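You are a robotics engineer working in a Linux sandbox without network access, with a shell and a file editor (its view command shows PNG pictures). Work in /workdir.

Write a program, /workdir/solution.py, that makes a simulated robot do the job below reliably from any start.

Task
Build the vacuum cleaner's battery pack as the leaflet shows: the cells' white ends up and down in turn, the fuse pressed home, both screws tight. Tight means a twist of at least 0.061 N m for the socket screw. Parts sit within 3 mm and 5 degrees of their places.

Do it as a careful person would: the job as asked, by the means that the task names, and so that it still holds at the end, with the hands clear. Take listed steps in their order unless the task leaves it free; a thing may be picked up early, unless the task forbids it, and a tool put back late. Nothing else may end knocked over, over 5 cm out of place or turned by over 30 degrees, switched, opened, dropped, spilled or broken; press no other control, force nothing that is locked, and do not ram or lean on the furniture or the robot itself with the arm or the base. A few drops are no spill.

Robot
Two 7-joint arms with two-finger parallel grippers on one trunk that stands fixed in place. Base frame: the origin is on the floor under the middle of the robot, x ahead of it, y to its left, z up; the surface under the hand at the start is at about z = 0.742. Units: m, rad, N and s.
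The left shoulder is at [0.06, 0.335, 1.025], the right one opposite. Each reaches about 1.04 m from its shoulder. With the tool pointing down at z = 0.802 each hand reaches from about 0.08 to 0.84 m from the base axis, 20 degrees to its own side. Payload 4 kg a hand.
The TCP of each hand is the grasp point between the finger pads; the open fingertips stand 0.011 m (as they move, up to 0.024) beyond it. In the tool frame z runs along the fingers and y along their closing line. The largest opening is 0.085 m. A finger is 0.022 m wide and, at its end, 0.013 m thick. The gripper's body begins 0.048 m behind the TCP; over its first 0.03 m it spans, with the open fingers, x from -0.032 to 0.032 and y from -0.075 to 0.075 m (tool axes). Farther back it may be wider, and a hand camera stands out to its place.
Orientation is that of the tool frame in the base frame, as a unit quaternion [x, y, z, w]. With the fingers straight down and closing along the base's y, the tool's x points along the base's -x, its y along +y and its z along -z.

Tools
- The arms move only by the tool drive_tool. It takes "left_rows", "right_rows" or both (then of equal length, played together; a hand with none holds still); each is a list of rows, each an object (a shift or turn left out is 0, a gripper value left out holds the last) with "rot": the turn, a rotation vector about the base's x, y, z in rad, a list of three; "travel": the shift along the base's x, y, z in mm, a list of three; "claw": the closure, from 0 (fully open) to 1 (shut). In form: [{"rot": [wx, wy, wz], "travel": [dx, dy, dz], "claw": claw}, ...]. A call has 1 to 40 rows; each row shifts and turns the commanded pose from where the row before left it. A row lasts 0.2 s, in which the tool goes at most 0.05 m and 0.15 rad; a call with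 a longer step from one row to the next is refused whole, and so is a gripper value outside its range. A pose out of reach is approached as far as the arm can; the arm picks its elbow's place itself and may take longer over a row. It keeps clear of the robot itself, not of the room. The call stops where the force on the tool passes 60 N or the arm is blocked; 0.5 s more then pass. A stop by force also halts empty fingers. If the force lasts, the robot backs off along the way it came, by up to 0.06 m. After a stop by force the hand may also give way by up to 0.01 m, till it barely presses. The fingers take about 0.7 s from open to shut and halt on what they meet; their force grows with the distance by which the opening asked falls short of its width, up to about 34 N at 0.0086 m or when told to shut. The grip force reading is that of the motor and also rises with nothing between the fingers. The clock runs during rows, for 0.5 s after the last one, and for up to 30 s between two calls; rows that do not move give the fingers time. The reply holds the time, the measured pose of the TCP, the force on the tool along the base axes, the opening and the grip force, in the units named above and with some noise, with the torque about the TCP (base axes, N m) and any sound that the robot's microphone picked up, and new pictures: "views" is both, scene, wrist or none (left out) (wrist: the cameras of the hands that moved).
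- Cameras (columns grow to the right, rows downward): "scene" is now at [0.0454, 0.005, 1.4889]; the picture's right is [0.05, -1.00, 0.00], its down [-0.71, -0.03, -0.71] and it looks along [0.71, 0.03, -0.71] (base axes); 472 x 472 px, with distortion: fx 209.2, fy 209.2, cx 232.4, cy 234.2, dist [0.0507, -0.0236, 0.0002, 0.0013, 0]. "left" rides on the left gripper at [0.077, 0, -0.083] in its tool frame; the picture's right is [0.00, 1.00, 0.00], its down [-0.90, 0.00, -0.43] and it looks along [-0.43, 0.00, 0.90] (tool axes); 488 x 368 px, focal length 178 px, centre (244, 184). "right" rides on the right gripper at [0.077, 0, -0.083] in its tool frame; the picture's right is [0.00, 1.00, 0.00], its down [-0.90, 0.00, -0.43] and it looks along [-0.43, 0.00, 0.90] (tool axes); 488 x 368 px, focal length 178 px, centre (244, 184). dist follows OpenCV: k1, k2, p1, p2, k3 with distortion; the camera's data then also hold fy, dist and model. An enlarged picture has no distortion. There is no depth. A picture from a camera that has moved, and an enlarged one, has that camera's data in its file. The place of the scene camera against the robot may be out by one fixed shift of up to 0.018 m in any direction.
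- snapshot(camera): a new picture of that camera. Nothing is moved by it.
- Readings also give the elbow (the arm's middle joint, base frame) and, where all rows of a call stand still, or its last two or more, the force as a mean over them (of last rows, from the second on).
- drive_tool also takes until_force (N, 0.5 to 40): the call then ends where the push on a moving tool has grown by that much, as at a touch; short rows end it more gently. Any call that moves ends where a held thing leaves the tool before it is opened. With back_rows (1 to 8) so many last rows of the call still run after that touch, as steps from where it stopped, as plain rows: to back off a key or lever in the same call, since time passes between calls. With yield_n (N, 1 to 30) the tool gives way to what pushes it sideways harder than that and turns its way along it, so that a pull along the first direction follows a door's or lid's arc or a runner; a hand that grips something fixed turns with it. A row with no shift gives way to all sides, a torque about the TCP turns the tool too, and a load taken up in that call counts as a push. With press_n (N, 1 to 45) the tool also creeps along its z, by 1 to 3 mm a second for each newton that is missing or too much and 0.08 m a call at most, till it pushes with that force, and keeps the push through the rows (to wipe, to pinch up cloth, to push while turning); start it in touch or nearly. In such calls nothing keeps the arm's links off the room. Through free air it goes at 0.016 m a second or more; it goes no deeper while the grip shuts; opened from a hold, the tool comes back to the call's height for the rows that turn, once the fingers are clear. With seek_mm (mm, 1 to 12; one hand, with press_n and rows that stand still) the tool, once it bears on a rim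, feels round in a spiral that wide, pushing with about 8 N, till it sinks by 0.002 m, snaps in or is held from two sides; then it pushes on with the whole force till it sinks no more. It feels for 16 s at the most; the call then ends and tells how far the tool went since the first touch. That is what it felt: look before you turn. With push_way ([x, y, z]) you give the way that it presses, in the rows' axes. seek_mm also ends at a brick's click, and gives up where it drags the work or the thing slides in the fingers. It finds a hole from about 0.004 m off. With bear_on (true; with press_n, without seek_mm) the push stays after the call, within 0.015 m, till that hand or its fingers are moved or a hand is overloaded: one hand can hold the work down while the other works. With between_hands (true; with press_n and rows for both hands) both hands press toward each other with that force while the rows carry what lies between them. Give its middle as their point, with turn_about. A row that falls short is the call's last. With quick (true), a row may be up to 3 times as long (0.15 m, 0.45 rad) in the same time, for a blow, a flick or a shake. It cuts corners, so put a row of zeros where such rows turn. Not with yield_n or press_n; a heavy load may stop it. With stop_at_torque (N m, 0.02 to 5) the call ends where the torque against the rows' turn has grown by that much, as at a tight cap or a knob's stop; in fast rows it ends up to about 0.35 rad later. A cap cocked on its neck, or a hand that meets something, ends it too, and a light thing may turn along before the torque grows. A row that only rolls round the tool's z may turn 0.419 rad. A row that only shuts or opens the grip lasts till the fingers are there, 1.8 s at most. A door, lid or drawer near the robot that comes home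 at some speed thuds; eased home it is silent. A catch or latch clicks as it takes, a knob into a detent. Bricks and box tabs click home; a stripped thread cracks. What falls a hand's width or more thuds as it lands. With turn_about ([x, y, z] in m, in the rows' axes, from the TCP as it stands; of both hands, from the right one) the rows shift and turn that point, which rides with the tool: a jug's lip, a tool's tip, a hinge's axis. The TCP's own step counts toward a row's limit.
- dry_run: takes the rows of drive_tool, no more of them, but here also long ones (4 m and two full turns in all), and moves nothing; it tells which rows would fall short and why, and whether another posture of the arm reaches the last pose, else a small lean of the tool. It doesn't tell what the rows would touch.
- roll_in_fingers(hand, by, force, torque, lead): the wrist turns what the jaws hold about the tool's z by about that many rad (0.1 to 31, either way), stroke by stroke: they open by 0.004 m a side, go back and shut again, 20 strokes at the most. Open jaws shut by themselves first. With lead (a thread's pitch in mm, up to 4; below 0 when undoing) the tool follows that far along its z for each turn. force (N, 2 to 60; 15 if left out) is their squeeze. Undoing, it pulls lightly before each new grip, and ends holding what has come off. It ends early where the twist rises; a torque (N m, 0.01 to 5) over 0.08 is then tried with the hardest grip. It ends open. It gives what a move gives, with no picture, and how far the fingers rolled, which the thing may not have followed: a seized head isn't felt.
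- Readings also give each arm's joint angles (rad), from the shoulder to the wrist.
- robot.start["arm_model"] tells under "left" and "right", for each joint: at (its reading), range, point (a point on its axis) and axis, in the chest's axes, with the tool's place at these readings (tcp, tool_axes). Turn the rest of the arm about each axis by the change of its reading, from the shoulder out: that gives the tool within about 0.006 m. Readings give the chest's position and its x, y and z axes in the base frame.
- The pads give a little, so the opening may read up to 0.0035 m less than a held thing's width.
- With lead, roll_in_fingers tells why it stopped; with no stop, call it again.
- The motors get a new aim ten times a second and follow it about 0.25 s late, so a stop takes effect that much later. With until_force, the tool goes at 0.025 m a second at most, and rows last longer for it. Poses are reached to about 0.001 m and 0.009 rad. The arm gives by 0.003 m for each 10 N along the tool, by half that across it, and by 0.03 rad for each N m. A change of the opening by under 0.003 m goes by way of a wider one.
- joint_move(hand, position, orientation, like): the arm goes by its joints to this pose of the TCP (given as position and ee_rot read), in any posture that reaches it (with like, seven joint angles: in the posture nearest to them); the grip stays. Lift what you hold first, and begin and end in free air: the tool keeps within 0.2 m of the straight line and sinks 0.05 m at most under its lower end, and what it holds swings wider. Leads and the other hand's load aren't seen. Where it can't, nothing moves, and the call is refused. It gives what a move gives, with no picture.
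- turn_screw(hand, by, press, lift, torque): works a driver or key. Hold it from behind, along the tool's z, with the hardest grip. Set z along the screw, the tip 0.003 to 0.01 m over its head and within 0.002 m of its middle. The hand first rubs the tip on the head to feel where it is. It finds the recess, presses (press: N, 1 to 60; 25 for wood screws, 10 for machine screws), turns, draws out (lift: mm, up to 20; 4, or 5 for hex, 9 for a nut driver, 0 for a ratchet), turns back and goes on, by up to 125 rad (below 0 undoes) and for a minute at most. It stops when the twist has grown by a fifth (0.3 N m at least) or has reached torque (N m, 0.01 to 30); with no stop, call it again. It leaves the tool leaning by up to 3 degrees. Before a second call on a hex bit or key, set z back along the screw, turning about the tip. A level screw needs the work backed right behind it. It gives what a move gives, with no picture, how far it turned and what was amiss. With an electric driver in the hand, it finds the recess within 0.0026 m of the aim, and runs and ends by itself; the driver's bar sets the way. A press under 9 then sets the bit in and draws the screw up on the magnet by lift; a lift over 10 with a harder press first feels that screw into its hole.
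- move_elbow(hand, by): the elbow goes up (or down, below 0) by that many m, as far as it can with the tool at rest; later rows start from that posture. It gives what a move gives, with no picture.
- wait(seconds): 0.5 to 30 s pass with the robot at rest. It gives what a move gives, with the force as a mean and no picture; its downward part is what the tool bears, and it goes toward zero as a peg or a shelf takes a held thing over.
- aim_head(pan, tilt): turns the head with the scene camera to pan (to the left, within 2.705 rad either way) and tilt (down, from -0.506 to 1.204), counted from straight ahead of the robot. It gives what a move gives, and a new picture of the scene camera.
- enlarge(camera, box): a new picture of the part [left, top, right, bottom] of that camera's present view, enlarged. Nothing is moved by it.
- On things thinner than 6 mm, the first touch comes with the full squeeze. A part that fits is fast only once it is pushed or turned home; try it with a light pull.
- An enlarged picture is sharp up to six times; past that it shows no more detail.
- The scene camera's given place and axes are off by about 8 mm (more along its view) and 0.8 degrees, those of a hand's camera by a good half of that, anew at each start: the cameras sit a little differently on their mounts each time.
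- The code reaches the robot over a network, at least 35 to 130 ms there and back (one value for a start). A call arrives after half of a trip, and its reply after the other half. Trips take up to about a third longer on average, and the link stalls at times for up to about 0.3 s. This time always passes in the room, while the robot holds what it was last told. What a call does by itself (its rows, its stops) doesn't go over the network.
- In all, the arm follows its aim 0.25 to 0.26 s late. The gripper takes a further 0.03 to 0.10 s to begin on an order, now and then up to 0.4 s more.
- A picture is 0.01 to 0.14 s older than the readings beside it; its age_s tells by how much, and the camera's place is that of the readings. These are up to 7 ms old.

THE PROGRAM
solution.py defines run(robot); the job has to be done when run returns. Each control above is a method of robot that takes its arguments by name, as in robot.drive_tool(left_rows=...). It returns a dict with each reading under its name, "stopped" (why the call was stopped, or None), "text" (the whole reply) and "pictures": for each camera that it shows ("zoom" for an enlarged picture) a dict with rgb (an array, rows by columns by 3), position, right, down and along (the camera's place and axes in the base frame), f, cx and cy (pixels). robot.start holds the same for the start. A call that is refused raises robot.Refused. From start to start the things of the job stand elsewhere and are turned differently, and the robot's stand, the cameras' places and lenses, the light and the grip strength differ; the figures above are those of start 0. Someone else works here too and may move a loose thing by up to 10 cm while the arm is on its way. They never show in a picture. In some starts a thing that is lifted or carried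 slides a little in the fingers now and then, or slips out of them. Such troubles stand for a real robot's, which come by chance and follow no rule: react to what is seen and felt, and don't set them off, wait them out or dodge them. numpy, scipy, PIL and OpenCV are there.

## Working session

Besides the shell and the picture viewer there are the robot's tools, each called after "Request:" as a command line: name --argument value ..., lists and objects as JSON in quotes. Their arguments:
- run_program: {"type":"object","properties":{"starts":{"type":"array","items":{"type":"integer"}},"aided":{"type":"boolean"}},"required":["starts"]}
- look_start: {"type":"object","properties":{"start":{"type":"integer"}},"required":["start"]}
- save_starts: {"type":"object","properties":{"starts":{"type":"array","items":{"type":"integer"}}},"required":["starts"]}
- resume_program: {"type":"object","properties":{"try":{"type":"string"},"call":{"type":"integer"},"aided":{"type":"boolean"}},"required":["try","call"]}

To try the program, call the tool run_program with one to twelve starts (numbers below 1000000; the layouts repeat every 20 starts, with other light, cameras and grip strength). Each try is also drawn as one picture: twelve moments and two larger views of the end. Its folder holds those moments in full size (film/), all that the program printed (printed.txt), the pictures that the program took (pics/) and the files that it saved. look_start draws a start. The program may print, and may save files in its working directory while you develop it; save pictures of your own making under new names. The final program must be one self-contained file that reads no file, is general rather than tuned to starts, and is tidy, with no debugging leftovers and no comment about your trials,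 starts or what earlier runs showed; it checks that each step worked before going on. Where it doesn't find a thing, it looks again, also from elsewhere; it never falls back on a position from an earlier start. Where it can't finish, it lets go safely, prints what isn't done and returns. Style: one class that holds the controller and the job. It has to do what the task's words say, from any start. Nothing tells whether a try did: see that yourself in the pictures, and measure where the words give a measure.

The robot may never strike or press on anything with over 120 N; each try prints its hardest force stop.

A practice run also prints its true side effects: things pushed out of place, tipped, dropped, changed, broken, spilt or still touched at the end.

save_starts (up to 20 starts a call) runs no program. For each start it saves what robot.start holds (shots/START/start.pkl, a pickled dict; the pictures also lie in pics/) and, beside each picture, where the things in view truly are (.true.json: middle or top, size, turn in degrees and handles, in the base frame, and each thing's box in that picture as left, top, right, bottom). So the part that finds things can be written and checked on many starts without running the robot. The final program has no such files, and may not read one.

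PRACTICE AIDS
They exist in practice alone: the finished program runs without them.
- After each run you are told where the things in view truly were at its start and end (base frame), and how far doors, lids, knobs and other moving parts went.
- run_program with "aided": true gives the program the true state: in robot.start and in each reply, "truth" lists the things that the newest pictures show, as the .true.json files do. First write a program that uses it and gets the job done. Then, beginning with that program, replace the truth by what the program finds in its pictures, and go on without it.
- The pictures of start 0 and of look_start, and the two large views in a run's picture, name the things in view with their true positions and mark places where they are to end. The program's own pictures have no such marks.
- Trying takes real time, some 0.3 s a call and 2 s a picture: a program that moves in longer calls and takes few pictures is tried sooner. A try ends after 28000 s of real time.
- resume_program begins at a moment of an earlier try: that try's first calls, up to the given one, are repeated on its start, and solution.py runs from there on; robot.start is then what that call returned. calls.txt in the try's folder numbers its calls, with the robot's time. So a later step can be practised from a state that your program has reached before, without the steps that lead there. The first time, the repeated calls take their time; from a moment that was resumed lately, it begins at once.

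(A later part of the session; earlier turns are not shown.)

```bash
cd /workdir
for r in 022_start6 022_start8 021_start3; do grep -E "fit [0-9]+ measure_hold driver" runs/$r/log.txt | awk '{k=$1; if(k==last) next; last=k; print}' | head -2 | cut -c1-160; done; ls runs/021_start9/film | tail -3
```

```text
[153 t=302 r=572]   fit 28 measure_hold driver q=0.65 d [0.2 0.  0.8] [-0.4  0.2 -0.6] err [0.1 0.5 0.1] foot 0.9 tilt 7.1/6
[254 t=484 r=1101]   fit 35 measure_hold driver q=0.66 d [ 0.2 -0.1 -0.1] [0.4 0.7 0. ] err [-0.1 -0.  -0.3] foot 0.2 tilt 0.8/1
[183 t=328 r=590]   fit 24 measure_hold driver q=0.64 d [-0.1  0.1  3. ] [0.2 2.8 0.2] err [ 0.7 -1.6 -0.2] foot 0.2 tilt 2.3/2
[318 t=610 r=1354]   fit 31 measure_hold driver q=0.70 d [1.2 0.1 4.8] [-0.   0.1  0.2] err [ 0.6 -1.6 -0.2] foot 0.3 tilt 0.4/1
[599 t=933 r=1325]   fit 104 measure_hold driver q=0.65 d [-0.4  0.5 -0.7] [ 0.6  2.4 -0.5] err [-0.8 -1.1  0.2] foot 0.8 tilt 3.8/3
[610 t=1005 r=1561]   fit 111 measure_hold driver q=0.64 d [0.1 0.  0.1] [-0.7 -0.  -0.3] err [-0.2 -1.2 -0.1] foot 1.3 tilt 1.5/2
09_1386s.png
10_1712s.png
11_1965s.png
```

View /workdir/runs/021_start9/film.png

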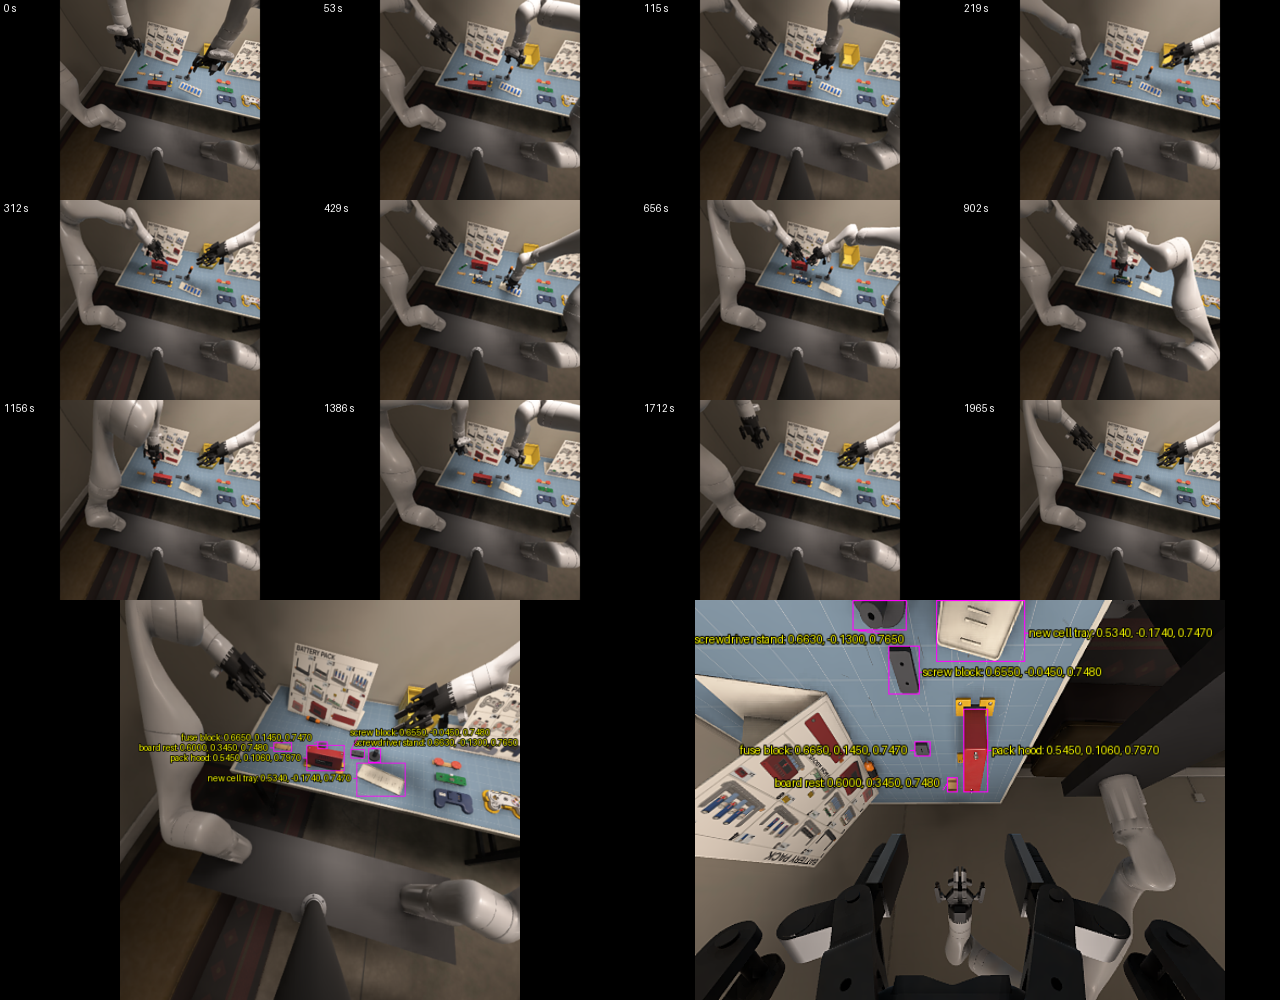

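```bash
cd /workdir; wc -l src/*; cat src/a_head.py src/b_parts.py
```

```text
  190 src/a_head.py
  125 src/b_parts.py
  180 src/c_motion.py
  329 src/d_vision.py
  107 src/e_plan.py
  159 src/f_handle.py
  140 src/g_job.py
 1230 total
"""Builds the vacuum cleaner's battery pack with two arms.

Lengths are in mm and heights count from the work mat. Poses are 4 x 4 matrices.
A part's own frame has x along its length and z up, with the origin under its middle.
"""
import itertools
import math
from collections import Counter
from types import SimpleNamespace

import cv2
import numpy as np
from numpy.linalg import inv, norm
from scipy.spatial.transform import Rotation

PI = math.pi
HANDS = ('left', 'right')
OTHER = {'left': 'right', 'right': 'left'}
SIDE = {'left': 1, 'right': -1}
Setback = RuntimeError


def shift(x=0.0, y=0.0, z=0.0):
    pose = np.eye(4)
    pose[:3, 3] = x, y, z
    return pose


def turn(x=0.0, y=0.0, z=0.0):
    pose = np.eye(4)
    pose[:3, :3] = Rotation.from_rotvec([x, y, z]).as_matrix()
    return pose


def carry(pose, points):
    """The points, given in the frame of the pose, in the frame that the pose is given in."""
    return np.asarray(points, float) @ pose[:3, :3].T + pose[:3, 3]


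def step_between(start, goal):
    """The shift and the rotation vector that lead from one pose to another."""
    return goal[:3, 3] - start[:3, 3], Rotation.from_matrix(goal[:3, :3] @ start[:3, :3].T).as_rotvec()


def turned_in_place(pose, rotation):
    return shift(*pose[:3, 3]) @ turn(*rotation) @ shift(*-pose[:3, 3]) @ pose


def wrap(angle):
    return (angle + PI) % (2 * PI) - PI


def unit(vectors):
    return vectors / (norm(vectors, axis=-1, keepdims=True) + 1e-12)


def swing(source, target):
    """The shortest rotation vector that turns one direction into another."""
    axis = np.cross(source, target)
    return unit(axis) * math.atan2(norm(axis), np.dot(source, target))


def penalty(value, easy, limit):
    """A cost that is nothing up to the easy value, grows towards the limit and is endless past it."""
    share = (value - easy) / (limit - easy)
    return math.inf if share > 1 else 5 * max(share, 0) ** 2


def ways(count):
    """That many turns about z, evenly spread."""
    return [turn(z=2 * PI * index / count) for index in range(count)]


def kind(name):
    return name.rstrip(' 123456')


def tip_length(opening):
    """How far the fingertips stand beyond the TCP."""
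    return 24 - (opening / 2 - 5) ** 2 / 108


def solid(paint, size, low, high, at=(0, 0), top=None, top_at=None, radius=0.0, facets=3):
    """An upright convex body: a box of a size (length, width) or a round one of a diameter.

    Its top may have another size and middle. It keeps its face planes, and points along its edges
    with their directions and the normals of the two faces that meet there.
    """
    rings = []
    for measure, middle, height in ((size, at, low), (top or size, top_at or at, high)):
        round_body = np.isscalar(measure)
        half = np.broadcast_to(measure, 2) / 2
        corner = half[0] if round_body else radius
        count = 2 * facets if round_body else facets if radius else 1
        angles = (np.arange(4 * count) + 0.5) * PI / 2 / count
        ways = np.stack([np.cos(angles), np.sin(angles)], 1)
        ring = middle + np.sign(ways) * (half - corner) + ways * corner / math.cos(PI / 4 / count)
        rings.append(np.column_stack([ring, np.full(len(ring), height)]))
    bottom, crown = rings
    walls = unit(np.cross(np.roll(bottom, -1, 0) - bottom, crown - bottom))
    up = np.tile([0.0, 0.0, 1.0], (len(walls), 1))
    starts = np.vstack([bottom, crown, bottom])
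    runs = np.vstack([np.roll(bottom, -1, 0), np.roll(crown, -1, 0), crown]) - starts
    faces = np.stack([np.vstack([walls] * 3), np.vstack([-up, up, np.roll(walls, 1, 0)])], 1)
    lengths = norm(runs, axis=1)
    counts = np.round(lengths / (0.4 + 0.012 * max(np.max(size), high - low))).astype(int)
    counts[:2 * len(walls)] = np.maximum(counts[:2 * len(walls)], 1)
    edge = np.repeat(np.arange(len(runs)), counts)
    share = np.concatenate([(np.arange(n) + 0.5) / n for n in counts if n])
    return SimpleNamespace(
        paint=paint, corners=np.vstack(rings), normals=np.vstack([walls, [[0, 0, -1], [0, 0, 1]]]),
        offsets=np.r_[(walls * bottom).sum(1), -low, high],
        points=starts[edge] + share[:, None] * runs[edge], directions=unit(runs)[edge], faces=faces[edge])


def mark(paint, size, height, at=(0, 0), **shape):
    """A flat patch, or the mouth of a hole, that shows on a level face."""
    return solid(paint, size, height - 0.03, height + 0.03, at, **shape)


def placed(solids, pose):
    turned = pose[:3, :3].T
    return [SimpleNamespace(paint=body.paint, corners=carry(pose, body.corners), normals=body.normals @ turned,
                            offsets=body.offsets + body.normals @ turned @ pose[:3, 3], points=carry(pose, body.points),
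                            directions=body.directions @ turned, faces=body.faces @ turned) for body in solids]


def corners(solids):
    return np.vstack([body.corners for body in solids])


def gap(solids, points):
    """How far each point lies outside of the solids; below zero where it is inside."""
    return np.min([(points @ body.normals.T - body.offsets).max(1) for body in solids], axis=0)


def cloud(solids):
    """Points that are spread over the faces of the solids."""
    points = [corners(solids)]
    for body in solids:
        low, high = body.corners.min(0), body.corners.max(0)
        pitch = max(high - low) / 8
        steps = [np.linspace(start, end, int((end - start) / pitch) + 2) for start, end in zip(low, high)]
        grid = np.stack(np.meshgrid(*steps), -1).reshape(-1, 3)
        points.append(grid[np.abs(gap([body], grid) + pitch / 2) < pitch / 2 + 0.01])
    return np.vstack(points)


def gripper(opening):
    """The solids of a hand, in its tool frame."""
    tip, pad = tip_length(opening), opening / 2
    solids = [solid('dark', (128, 90), -260, -135, (26, 0), radius=25), solid('dark', (30, 26), -115, -81, (83, 0)),
              solid('dark', (92, 76), -200, -83, (-8, 0), radius=20), solid('dark', (64, 84), -100, -48)]
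    for side in (-1, 1):
        solids += [solid('dark', (22, 13), tip - 37, tip, (0, side * (pad + 6.5))),
                   solid('dark', (39, 50), -48, tip - 37, (0, side * 50), top=(27, 25), top_at=(0, side * (pad + 12.5))),
                   solid('dark', (39, 50), -95, -48, (0, side * 50))]
    return solids


def cast(solids, origins, directions):
    """For each ray, the index of the first solid that it meets (-1 if none) and how far along."""
    first, reach = np.full(len(directions), -1), np.full(len(directions), np.inf)
    for index, body in enumerate(solids):
        rate = directions @ body.normals.T + 1e-12
        along = (body.offsets - origins @ body.normals.T) / rate
        enter = np.where(rate < 0, along, -np.inf).max(1)
        hit = (enter < np.where(rate > 0, along, np.inf).min(1)) & (enter < reach) & (enter > 0)
        first[hit], reach[hit] = index, enter[hit]
    return first, reach


def sample(image, pixels):
    """The image at these pixels (an array with two leading axes); zero outside of it."""
    pixels = pixels.astype(np.float32)
    return cv2.remap(image, pixels[..., 0], pixels[..., 1], cv2.INTER_LINEAR)


DOWN = turn(y=PI)
CAMERA_MOUNT = shift(77, 0, -83.3) @ turn(y=-0.4444) @ turn(z=PI / 2)
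FOCAL_LENGTH = 178.5
PICTURE_SIZE = np.array([488, 368])
CLEAR_OF_FINGERS = [101, 0, 387, 215]
FULL_OPENING = 85.2
UPPER_ARM, FOREARM, WRIST_LENGTH = 421, 314, 310
GRID_PITCH = 50
STAGE = 60
SCREW_SEAT = 99
TWIST = 0.12
TRIES = 6

POCKETS = [-52.5, -31.5, -10.5, 10.5, 31.5, 52.5]
POSTS = [-75, 75]
PEGS = [-46, 36]
FUSE_SLOT = -14
CELLS = [f'cell {number}' for number in (1, 3, 5, 2, 4, 6)]
SCREWS = ['screw 1', 'screw 2']
PARTS = ['lower carrier', *CELLS, 'upper carrier', 'board', 'fuse', 'hood', *SCREWS]
STEPS = [('survey', 'work area'), *[('install', name) for name in PARTS], *[('tighten', name) for name in SCREWS],
         ('stow', 'driver')]
CORNERS = list(itertools.product((-1, 1), repeat=2))

SHAPES = {
    'base': [solid('dark', (170.4, 39.8), 0, 9.8, radius=4), solid('orange', (13, 18), 2, 9, (-91.5, 0))]
    + [body for x in POSTS for body in (
        solid('dark', 11.2, 9.8, 96.7, (x, 0)), solid('dark', (8, 3), 9.8, 82, (x * 1.053, 0)),
        solid('dark', (3, 34), 9.8, 82, (x, 0)), solid('dark', (3, 34), 82, 96, (x, 0), top=(3, 19)))]
    + [mark('light', (6, 1.8), 9.8, (x, -16.6)) for x in POCKETS]
    + [mark('light', (1.8, 6), 9.8, (x, -16.6)) for x in POCKETS[::2]],
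    'jig': [solid('yellow', (36.5, 13.3), 0, 7, (80.25 * x, 27.35 * y)) for x, y in CORNERS]
    + [solid('yellow', (12.8, 24), 0, 7, (92.1 * x, 22 * y)) for x, y in CORNERS],
    'lower carrier': [solid('dark', (130, 24.9), 0, 13, radius=3)] + [mark('metal', 19.5, 13, (x, 0)) for x in POCKETS],
    'upper carrier': [solid('light', (130, 24.7), 0, 10.3, radius=3), mark('red', (7.2, 23.8), 10.3, (-60.2, 0))]
    + [solid('metal', 3, 10.3, 17, (x, 0)) for x in PEGS],
    'board': [solid('green', (111.4, 23.7), 0, 1.6), solid('light', (11.7, 19.8), 1.6, 9.6, (49.2, 0)),
              solid('dark', (23.6, 11.4), 1.6, 8.6, (FUSE_SLOT, 0))]
    + [mark('metal', 4.2, z, (x, 0)) for x in PEGS for z in (0, 1.6)],
    'cell': [solid('blue', 17.7, 0, 50.3), solid('light', 17.7, 50.3, 65)],
    'fuse': [solid('yellow', (18.5, 4.8), 6, 17.7)] + [solid('metal', (5, 0.8), 0, 6, (x, 0)) for x in (-4.5, 4.5)],
    'hood': [solid('red', (170, 39.8), 0, 86.5, radius=4.8), solid('red', (170, 39.8), 86.5, 89, top=(167, 37), radius=4.8)]
    + [mark('metal', 5.2, 89, (x, 0)) for x in POSTS],
    'screw': [solid('metal', 8.4, 16, 21), solid('metal', 4.8, 0, 16), mark('light', 7.3, 21), mark('metal', 4.4, 21.05)],
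    'driver': [solid('dark', 23, 84.5, 125, facets=1), solid('orange', 19.2, 66, 84.5, top=23, facets=1),
               solid('orange', 23, 125, 138, facets=1), solid('orange', 23, 138, 145, top=15, facets=1),
               solid('metal', 5.2, 10, 66), solid('metal', 4.2, 0, 10)],
    'stand': [solid('dark', 58, 0, 8), solid('dark', 20, 8, 46)],
}

# The ways in which each thing may rest on the mat.
RESTING = {
    'base': [shift()], 'lower carrier': [shift()], 'upper carrier': [shift()], 'hood': [shift()],
    'board': [shift(), shift(z=13), shift(z=9.2) @ turn(x=PI)],
    'cell': [shift(-32.5, 0, 13) @ turn(y=PI / 2)],
    'fuse': [shift(0, 9, 2.5) @ turn(x=PI / 2)],
    'screw': [shift()],
    'driver': [shift(z=8)], 'stand': [shift()], 'jig': [shift()],
}

# Each colour: paint, log red/green, log blue/green, log brightness against the mat, spread of hue and of brightness.
COLOURS = [
    ('mat', -0.19, 0.15, -0.1, 0.035, 0.5), ('mat', -0.13, 0.10, 0.25, 0.03, 0.25),
    ('dark', 0.0, 0.03, -0.9, 0.05, 0.5), ('light', 0.0, -0.03, 0.55, 0.05, 0.3),
    ('light', -0.05, 0.03, 0.85, 0.08, 0.15),
    ('green', -0.69, -0.41, -0.2, 0.15, 0.5), ('green', -0.3, -0.2, 0.2, 0.07, 0.4),
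    ('blue', -0.6, 0.55, -0.2, 0.15, 0.5), ('tan', 0.17, -0.28, 0.2, 0.06, 0.4),
    ('yellow', 0.18, -1.05, 0.25, 0.17, 0.4), ('yellow', 0.1, -0.6, 0.6, 0.1, 0.3), ('yellow', 0.05, -0.32, 0.7, 0.06, 0.15),
    ('red', 0.93, 0.01, -0.7, 0.16, 0.5), ('red', 0.4, 0.0, 0.0, 0.1, 0.5), ('orange', 0.52, -0.73, 0.0, 0.14, 0.5)]
PAINTS = sorted({colour[0] for colour in COLOURS})
MAP_PITCH = 2
WORK_AREA = np.array([[-170, -470], [370, 450]])
SYMMETRY = {'lower carrier': 2, 'hood': 2, 'fuse': 2, 'driver': 8, 'jig': 2, 'stand': 24, 'cell': 24, 'screw': 24}
PLACINGS = {'lower carrier': 2, 'hood': 2, 'fuse': 2, 'cell': 2, 'screw': 12}
BULKY = ['hood', 'board', 'upper carrier']
NUDGES = [(0, 0), (0, 0), (1.2, 0), (-1.2, 0), (0, 1.2), (0, -1.2), (0, 0)]
LEVEL = [10, 10, 0.05, 0.001, 0.001, 0.3]
TILTED = [10, 10, 8, 0.2, 0.2, 0.3]
IN_PACK = [2, 2, 0.3, 0.005, 0.005, 0.03]
CLEAR_FIT, GOOD_FIT, FAIR_FIT = 0.85, 0.55, 0.38
SLIDES = [(0, 0), (0, 6), (0, -6), (5, 0), (-5, 0), (0, 13), (0, 19)]

# For each part: how far above its seat it first meets it, the force that it goes in with, how wide it may feel
# for its way in, and the point on which it is pressed home, with the force for that.
FITTING = {
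    'lower carrier': (6, 6, 3, (0, 0, 13), 10),
    'cell': (11, 5, 3, None, 0),
    'upper carrier': (7, 5, 0, (-5, 0, 10.3), 10),
    'board': (7, 4, 0, (FUSE_SLOT, 0, 8.6), 6),
    'fuse': (7, 14, 0, (0, 0, 17.7), 20),
    'hood': (88, 8, 3, (0, 0, 89), 12),
    'screw': (8, 3, 3, None, 0),
    'driver': (38, 5, 3, None, 0),
}


def grasps(shape, frame, tips, width, opening, offsets=(0,), tilts=(0, -10, 10, -20, 20), skews=(0,), around=1, cost=0):
    """Ways to hold a part, each with the tool's pose in the part's frame and a cost for a poor hold.

    The frame gives the tool's axes, and the fingertips reach to the point tips. The tool may move from there along
    its x, tilt about its closing line and stand at several angles around the part's z. It may also come in askew,
    to keep clear of something beside the part, which then squares up between the pads.
    """
    pad = np.mgrid[-10.5:11, 0:1, -36.5:0].reshape(3, -1).T + [0, width / 2 - 0.9, 0]
    solids = gripper(opening) + gripper(width)[4:]
    points, back, found = cloud(solids), shift(z=-tip_length(width)), []
    for way, offset, tilt, skew, flip in itertools.product(
            ways(2 * around)[:around], offsets, np.radians(tilts), np.radians(skews), ways(2)):
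        end = way @ shift(*tips) @ frame @ shift(offset, 0, -11 * abs(math.sin(tilt))) @ turn(y=tilt) @ flip
        area = (gap(SHAPES[shape], carry(end, pad)) < 0).sum() + 1e-3
        found.append(SimpleNamespace(
            pose=end @ back, entry=end @ turn(x=skew) @ back, width=width, opening=opening, solids=solids, points=points,
            cost=cost + 100 / area + abs(offset) / 12 + 8 * abs(tilt) + 50 * abs(skew)))
    return found


ALONG = (0, -15, 15, -30, 30, -45, 45)
SIDEWAYS = turn(y=PI / 2)
GRASPS = {
    'lower carrier': grasps('lower carrier', DOWN, (0, 0, 7), 24.9, 38, ALONG)
    + grasps('lower carrier', DOWN, (0, 0, 7), 24.9, 36, ALONG, (0,), (-10, 10)),
    'upper carrier': grasps('upper carrier', DOWN, (0, 0, 1.5), 24.7, 38, ALONG)
    + grasps('upper carrier', DOWN, (0, 0, 4), 24.7, 32, ALONG, (0,), (-7, 7)),
    'board': grasps('board', DOWN, (FUSE_SLOT, 0, 2.6), 11.4, 22)
    + grasps('board', DOWN, (FUSE_SLOT, 0, 3.5), 11.4, 20, tilts=(0,), skews=(-7, 7))
    + grasps('board', shift(), (25, 0, 5.6), 23.7, 34, (0, -8, 8)),
    'cell': grasps('cell', SIDEWAYS, (3, 0, 32.5), 17.7, 21.5, (-11, 11), (0, -10, 10))
    + grasps('cell', DOWN, (0, 0, 43), 17.7, 32, tilts=(0,)) + grasps('cell', shift(), (0, 0, 22), 17.7, 32, tilts=(0,)),
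    'fuse': grasps('fuse', turn(z=-PI / 2) @ SIDEWAYS, (0, -1.7, 0), 18.5, 28, (0, -6, -12, -18), (0, -5, 5, -10, 10, -20, 20))
    + grasps('fuse', turn(x=PI / 2), (0, -1.8, 8.85), 17.7, 27, tilts=(0,), cost=3)
    + grasps('fuse', DOWN, (0, 0, 12), 4.8, 16, tilts=(0,)),
    'hood': grasps('hood', DOWN, (0, 0, 62), 39.8, 56, (0, -20, 20, -40, 40), skews=(0, -7, 7)),
    'screw': grasps('screw', DOWN, (0, 0, 10), 8.4, 19, around=6),
    'driver': grasps('driver', DOWN, (0, 0, 90), 23, 42, tilts=(0,), around=4)
    + grasps('driver', DOWN, (0, 0, 103), 23, 42, tilts=(0,), around=4, cost=1)
    + grasps('driver', SIDEWAYS, (8, 0, 80), 23, 42, tilts=(20, 30), around=4, cost=5),
}
```

```bash
cd /workdir; cat src/c_motion.py
```

```text
class BatteryPackJob:
    """Controls the robot through the whole job."""

    def __init__(self, robot):
        self.robot = robot
        self.readings = dict(robot.start)
        self.origin = np.array([0.0, 0.0, 742.0])
        self.mounts = {hand: CAMERA_MOUNT for hand in HANDS}
        self.reading_errors = {hand: [] for hand in HANDS}
        self.hues = {hand: np.zeros((160, 160)) for hand in HANDS}
        self.area = self.clutter = None
        self.places = {}
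        self.first_places = {}
        self.load = None
        self.tried = None
        self.failures = Counter()
        self.done = set()

    # ---- moving the arms ----

    def send(self, control, **arguments):
        """Calls a control of the robot, and raises a setback where the load is lost or an arm is held up."""
        reply = getattr(self.robot, control)(**arguments)
        self.readings.update(reply)
        stop, load = reply['stopped'] or '', self.load
        if 'left the tool' in stop:
            self.readings.update(self.robot.wait(seconds=2))
        if load and abs(self.opening(load.hand) - load.grasp.width) > 3.5:
            self.load = None
            self.places[load.name] = shift(*self.pose(load.hand)[:2, 3]) @ RESTING[kind(load.name)][0]
            raise Setback(f'the {load.name} has slipped out of the {load.hand} hand')
        if any(words in stop for words in ('left the tool', 'passed its limit', 'was blocked')):
            raise Setback(stop)
        return reply

    def pose(self, hand):
        error = np.median(self.reading_errors[hand] or [np.zeros(3)], axis=0)
        pose = shift(*np.array(self.readings[hand + '_position']) * 1000 - error - self.origin)
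        pose[:3, :3] = Rotation.from_quat(self.readings[hand + '_ee_rot']).as_matrix()
        return pose

    def opening(self, hand):
        return self.readings[hand + '_width'] * 1000

    def shoulder(self, hand):
        return np.array([60, 335 * SIDE[hand], 1025]) - self.origin

    def bearing(self, hand, point):
        """The direction in which a point lies from a shoulder."""
        x, y = np.asarray(point)[:2] - self.shoulder(hand)[:2]
        return math.atan2(y, x)

    def stretch(self, hand, pose):
        return norm(carry(pose, [0, 0, -WRIST_LENGTH]) - self.shoulder(hand))

    @staticmethod
    def lean_and_yaw(pose):
        lean = swing([0, 0, -1], pose[:3, 2])
        upright = turn(*-lean) @ pose
        return lean, math.atan2(-upright[1, 0], -upright[0, 0])

    def upright(self, pose, point):
        """A pose at a point with the fingers straight down, turned like another pose."""
        return shift(*point) @ turn(z=self.lean_and_yaw(pose)[1]) @ DOWN

    def wrist_angles(self, hand, pose):
        """How far the wrist is bent, and rolled from the middle of its range, at a pose with the elbow up."""
        way = carry(pose, [0, 0, -WRIST_LENGTH]) - self.shoulder(hand)
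        reach = norm(way)
        drop = math.acos(np.clip((FOREARM ** 2 + reach ** 2 - UPPER_ARM ** 2) / (2 * FOREARM * reach), -1, 1))
        x, y, z = (math.cos(drop) * way / reach + math.sin(drop) * unit(way * way[2] - [0, 0, reach ** 2])) @ pose[:3, :3]
        return math.acos(z), math.atan2(y, x)

    def strain(self, hand, pose):
        """A cost for a pose near the limits of an arm."""
        stretch, (bend, twist) = self.stretch(hand, pose), self.wrist_angles(hand, pose)
        return (penalty(stretch, 690, 727) + penalty(stretch, 300, 258) + penalty(abs(twist), 2.3, 2.85)
                + penalty(bend, 0.4, 0.1) + penalty(bend, 1.8, 2.05))

    def hand_at(self, hand, point, twist=0.0):
        return shift(*point) @ turn(z=self.bearing(hand, point) + PI + twist) @ DOWN

    def within_reach(self, hand, pose):
        """The pose, leaned about the TCP as far as the arm needs to get there."""
        bearing = self.bearing(hand, pose[:3, 3])
        outward = np.array([math.sin(bearing), -math.cos(bearing), 0]) * 0.02
        for _ in range(30):
            stretch = self.stretch(hand, pose)
            if 265 < stretch < 722:
                break
            pose = turned_in_place(pose, outward if stretch > 500 else -outward)
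        return pose

    def drive(self, paths, step=45, opening=None, **options):
        """Leads the hands through their lists of poses; gives the reason for a stop."""
        rows, sweep = {hand: [] for hand in paths}, 0.44 if options.get('quick') else 0.148
        for hand, path in paths.items():
            for start, goal in zip([self.pose(hand)] + path, path):
                travel, rotation = step_between(start, goal)
                count = math.ceil(max(norm(travel) / step, norm(rotation) / sweep, 1e-6))
                rows[hand] += [{'travel': (travel / count).tolist(), 'rot': (rotation / count).tolist()}] * count
            if opening is not None:
                rows[hand][0] = dict(rows[hand][0], claw=max(0.0, 1 - opening / FULL_OPENING))
        length = max(map(len, rows.values()))
        for first in range(0, length, 40):
            part = {hand + '_rows': (rows[hand] + [{}] * length)[first:min(first + 40, length)] for hand in rows}
            stop = self.send('drive_tool', **part, **options)['stopped']
            if stop:
                return stop
        return None

    def move(self, hand, *path, **options):
        return self.drive({hand: list(path)}, **options)

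    def settle(self, hand, goal, tolerance=0.4):
        """Takes out what the friction in the joints has left of the way to the goal."""
        for _ in range(4):
            pose = self.pose(hand)
            travel, rotation = step_between(pose, goal)
            if norm(travel) < tolerance and norm(rotation) < tolerance / 50:
                return
            self.move(hand, shift(*travel * 0.8) @ turned_in_place(pose, rotation * 0.8))
        if norm(step_between(self.pose(hand), goal)[0]) > 4:
            raise Setback(f'the {hand} hand does not get to its place')

    def set_opening(self, hand, opening):
        self.send('drive_tool', **{hand + '_rows': [{'claw': max(0.0, 1 - opening / FULL_OPENING)}]})

    def raised(self, hand, pose):
        """The pose, lifted till the hand and its load pass over all that stands on the mat."""
        solids = gripper(FULL_OPENING) + gripper(0)
        if self.load and self.load.hand == hand:
            solids += placed(SHAPES[kind(self.load.name)], self.load.pose)
        tallest = 110 if self.load and self.load.name == 'driver' else 153
        return shift(z=max(0, tallest + 25 - carry(pose, corners(solids))[:, 2].min())) @ pose

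    def route(self, hand, goal):
        """Poses that lead up, across and to above the goal, with the wrist within its range."""
        start = self.pose(hand)
        (lean, yaw), (goal_lean, goal_yaw) = self.lean_and_yaw(start), self.lean_and_yaw(goal)
        sweep = self.wrist_angles(hand, goal)[1] + SIDE[hand] * self.readings[hand + '_joint angles'][6]
        sweep += self.bearing(hand, goal[:3, 3]) - self.bearing(hand, start[:3, 3])
        sweep += wrap(goal_yaw - yaw - sweep)
        way = goal[:3, 3] - start[:3, 3]
        path = []
        for share in np.linspace(0, 1, 2 + int(max(abs(sweep) / 0.58, norm(way) / 180))):
            pose = shift(*start[:3, 3] + share * way) @ turn(*lean + share * (goal_lean - lean)) @ turn(z=yaw + share * sweep)
            path.append(self.within_reach(hand, self.raised(hand, pose @ DOWN)))
        return path

    def travel(self, hand, goal, **options):
        self.move(hand, *self.route(hand, goal), goal, **options)

    def feel(self, hand, goal, force=8, step=5):
        """Moves slowly towards the goal; tells whether the tool met something on the way."""
        return bool(self.move(hand, goal, step=step, until_force=force))

    def bear(self, hand, force, **options):
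        """Has a hand that is in touch or nearly so push down with a force."""
        self.send('drive_tool', **{hand + '_rows': [{}] * 3}, press_n=force, push_way=[0, 0, -1], **options)

    def stand_by(self, hand, work=None):
        """Takes a hand to its own side, clear of where the other will work, and has it watch the base."""
        x, y = self.places['base'][:2, 3]
        room = 245 if work is None else max(245, SIDE[hand] * (work[1] - y) + 260)
        goal = shift(x + STAGE / 2, y + SIDE[hand] * room, 290) @ turn(z=-SIDE[hand] * PI / 2) @ DOWN @ turn(y=-0.75)
        travel, rotation = step_between(self.pose(hand), goal)
        if SIDE[hand] * travel[1] > 15 or work is None and norm(travel) + 100 * norm(rotation) > 30:
            self.travel(hand, goal)

    def untangle(self, hand):
        """Brings an arm that stands in an unusual posture into the one that the routes count on."""
        usual = np.array([0.0, 0.3, 0.0, 1.5, 0.0, 1.3, 0.0])
        if np.abs(self.readings[hand + '_joint angles'] - usual)[:6].max() > 1.7:
            pose = self.hand_at(hand, [400, 335 * SIDE[hand], 380])
            self.move(hand, shift(*pose[:3, 3] - self.pose(hand)[:3, 3]) @ self.pose(hand))
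            self.send('joint_move', hand=hand, position=((pose[:3, 3] + self.origin) / 1000).tolist(),
                      orientation=Rotation.from_matrix(pose[:3, :3]).as_quat().tolist(), like=usual.tolist())
```

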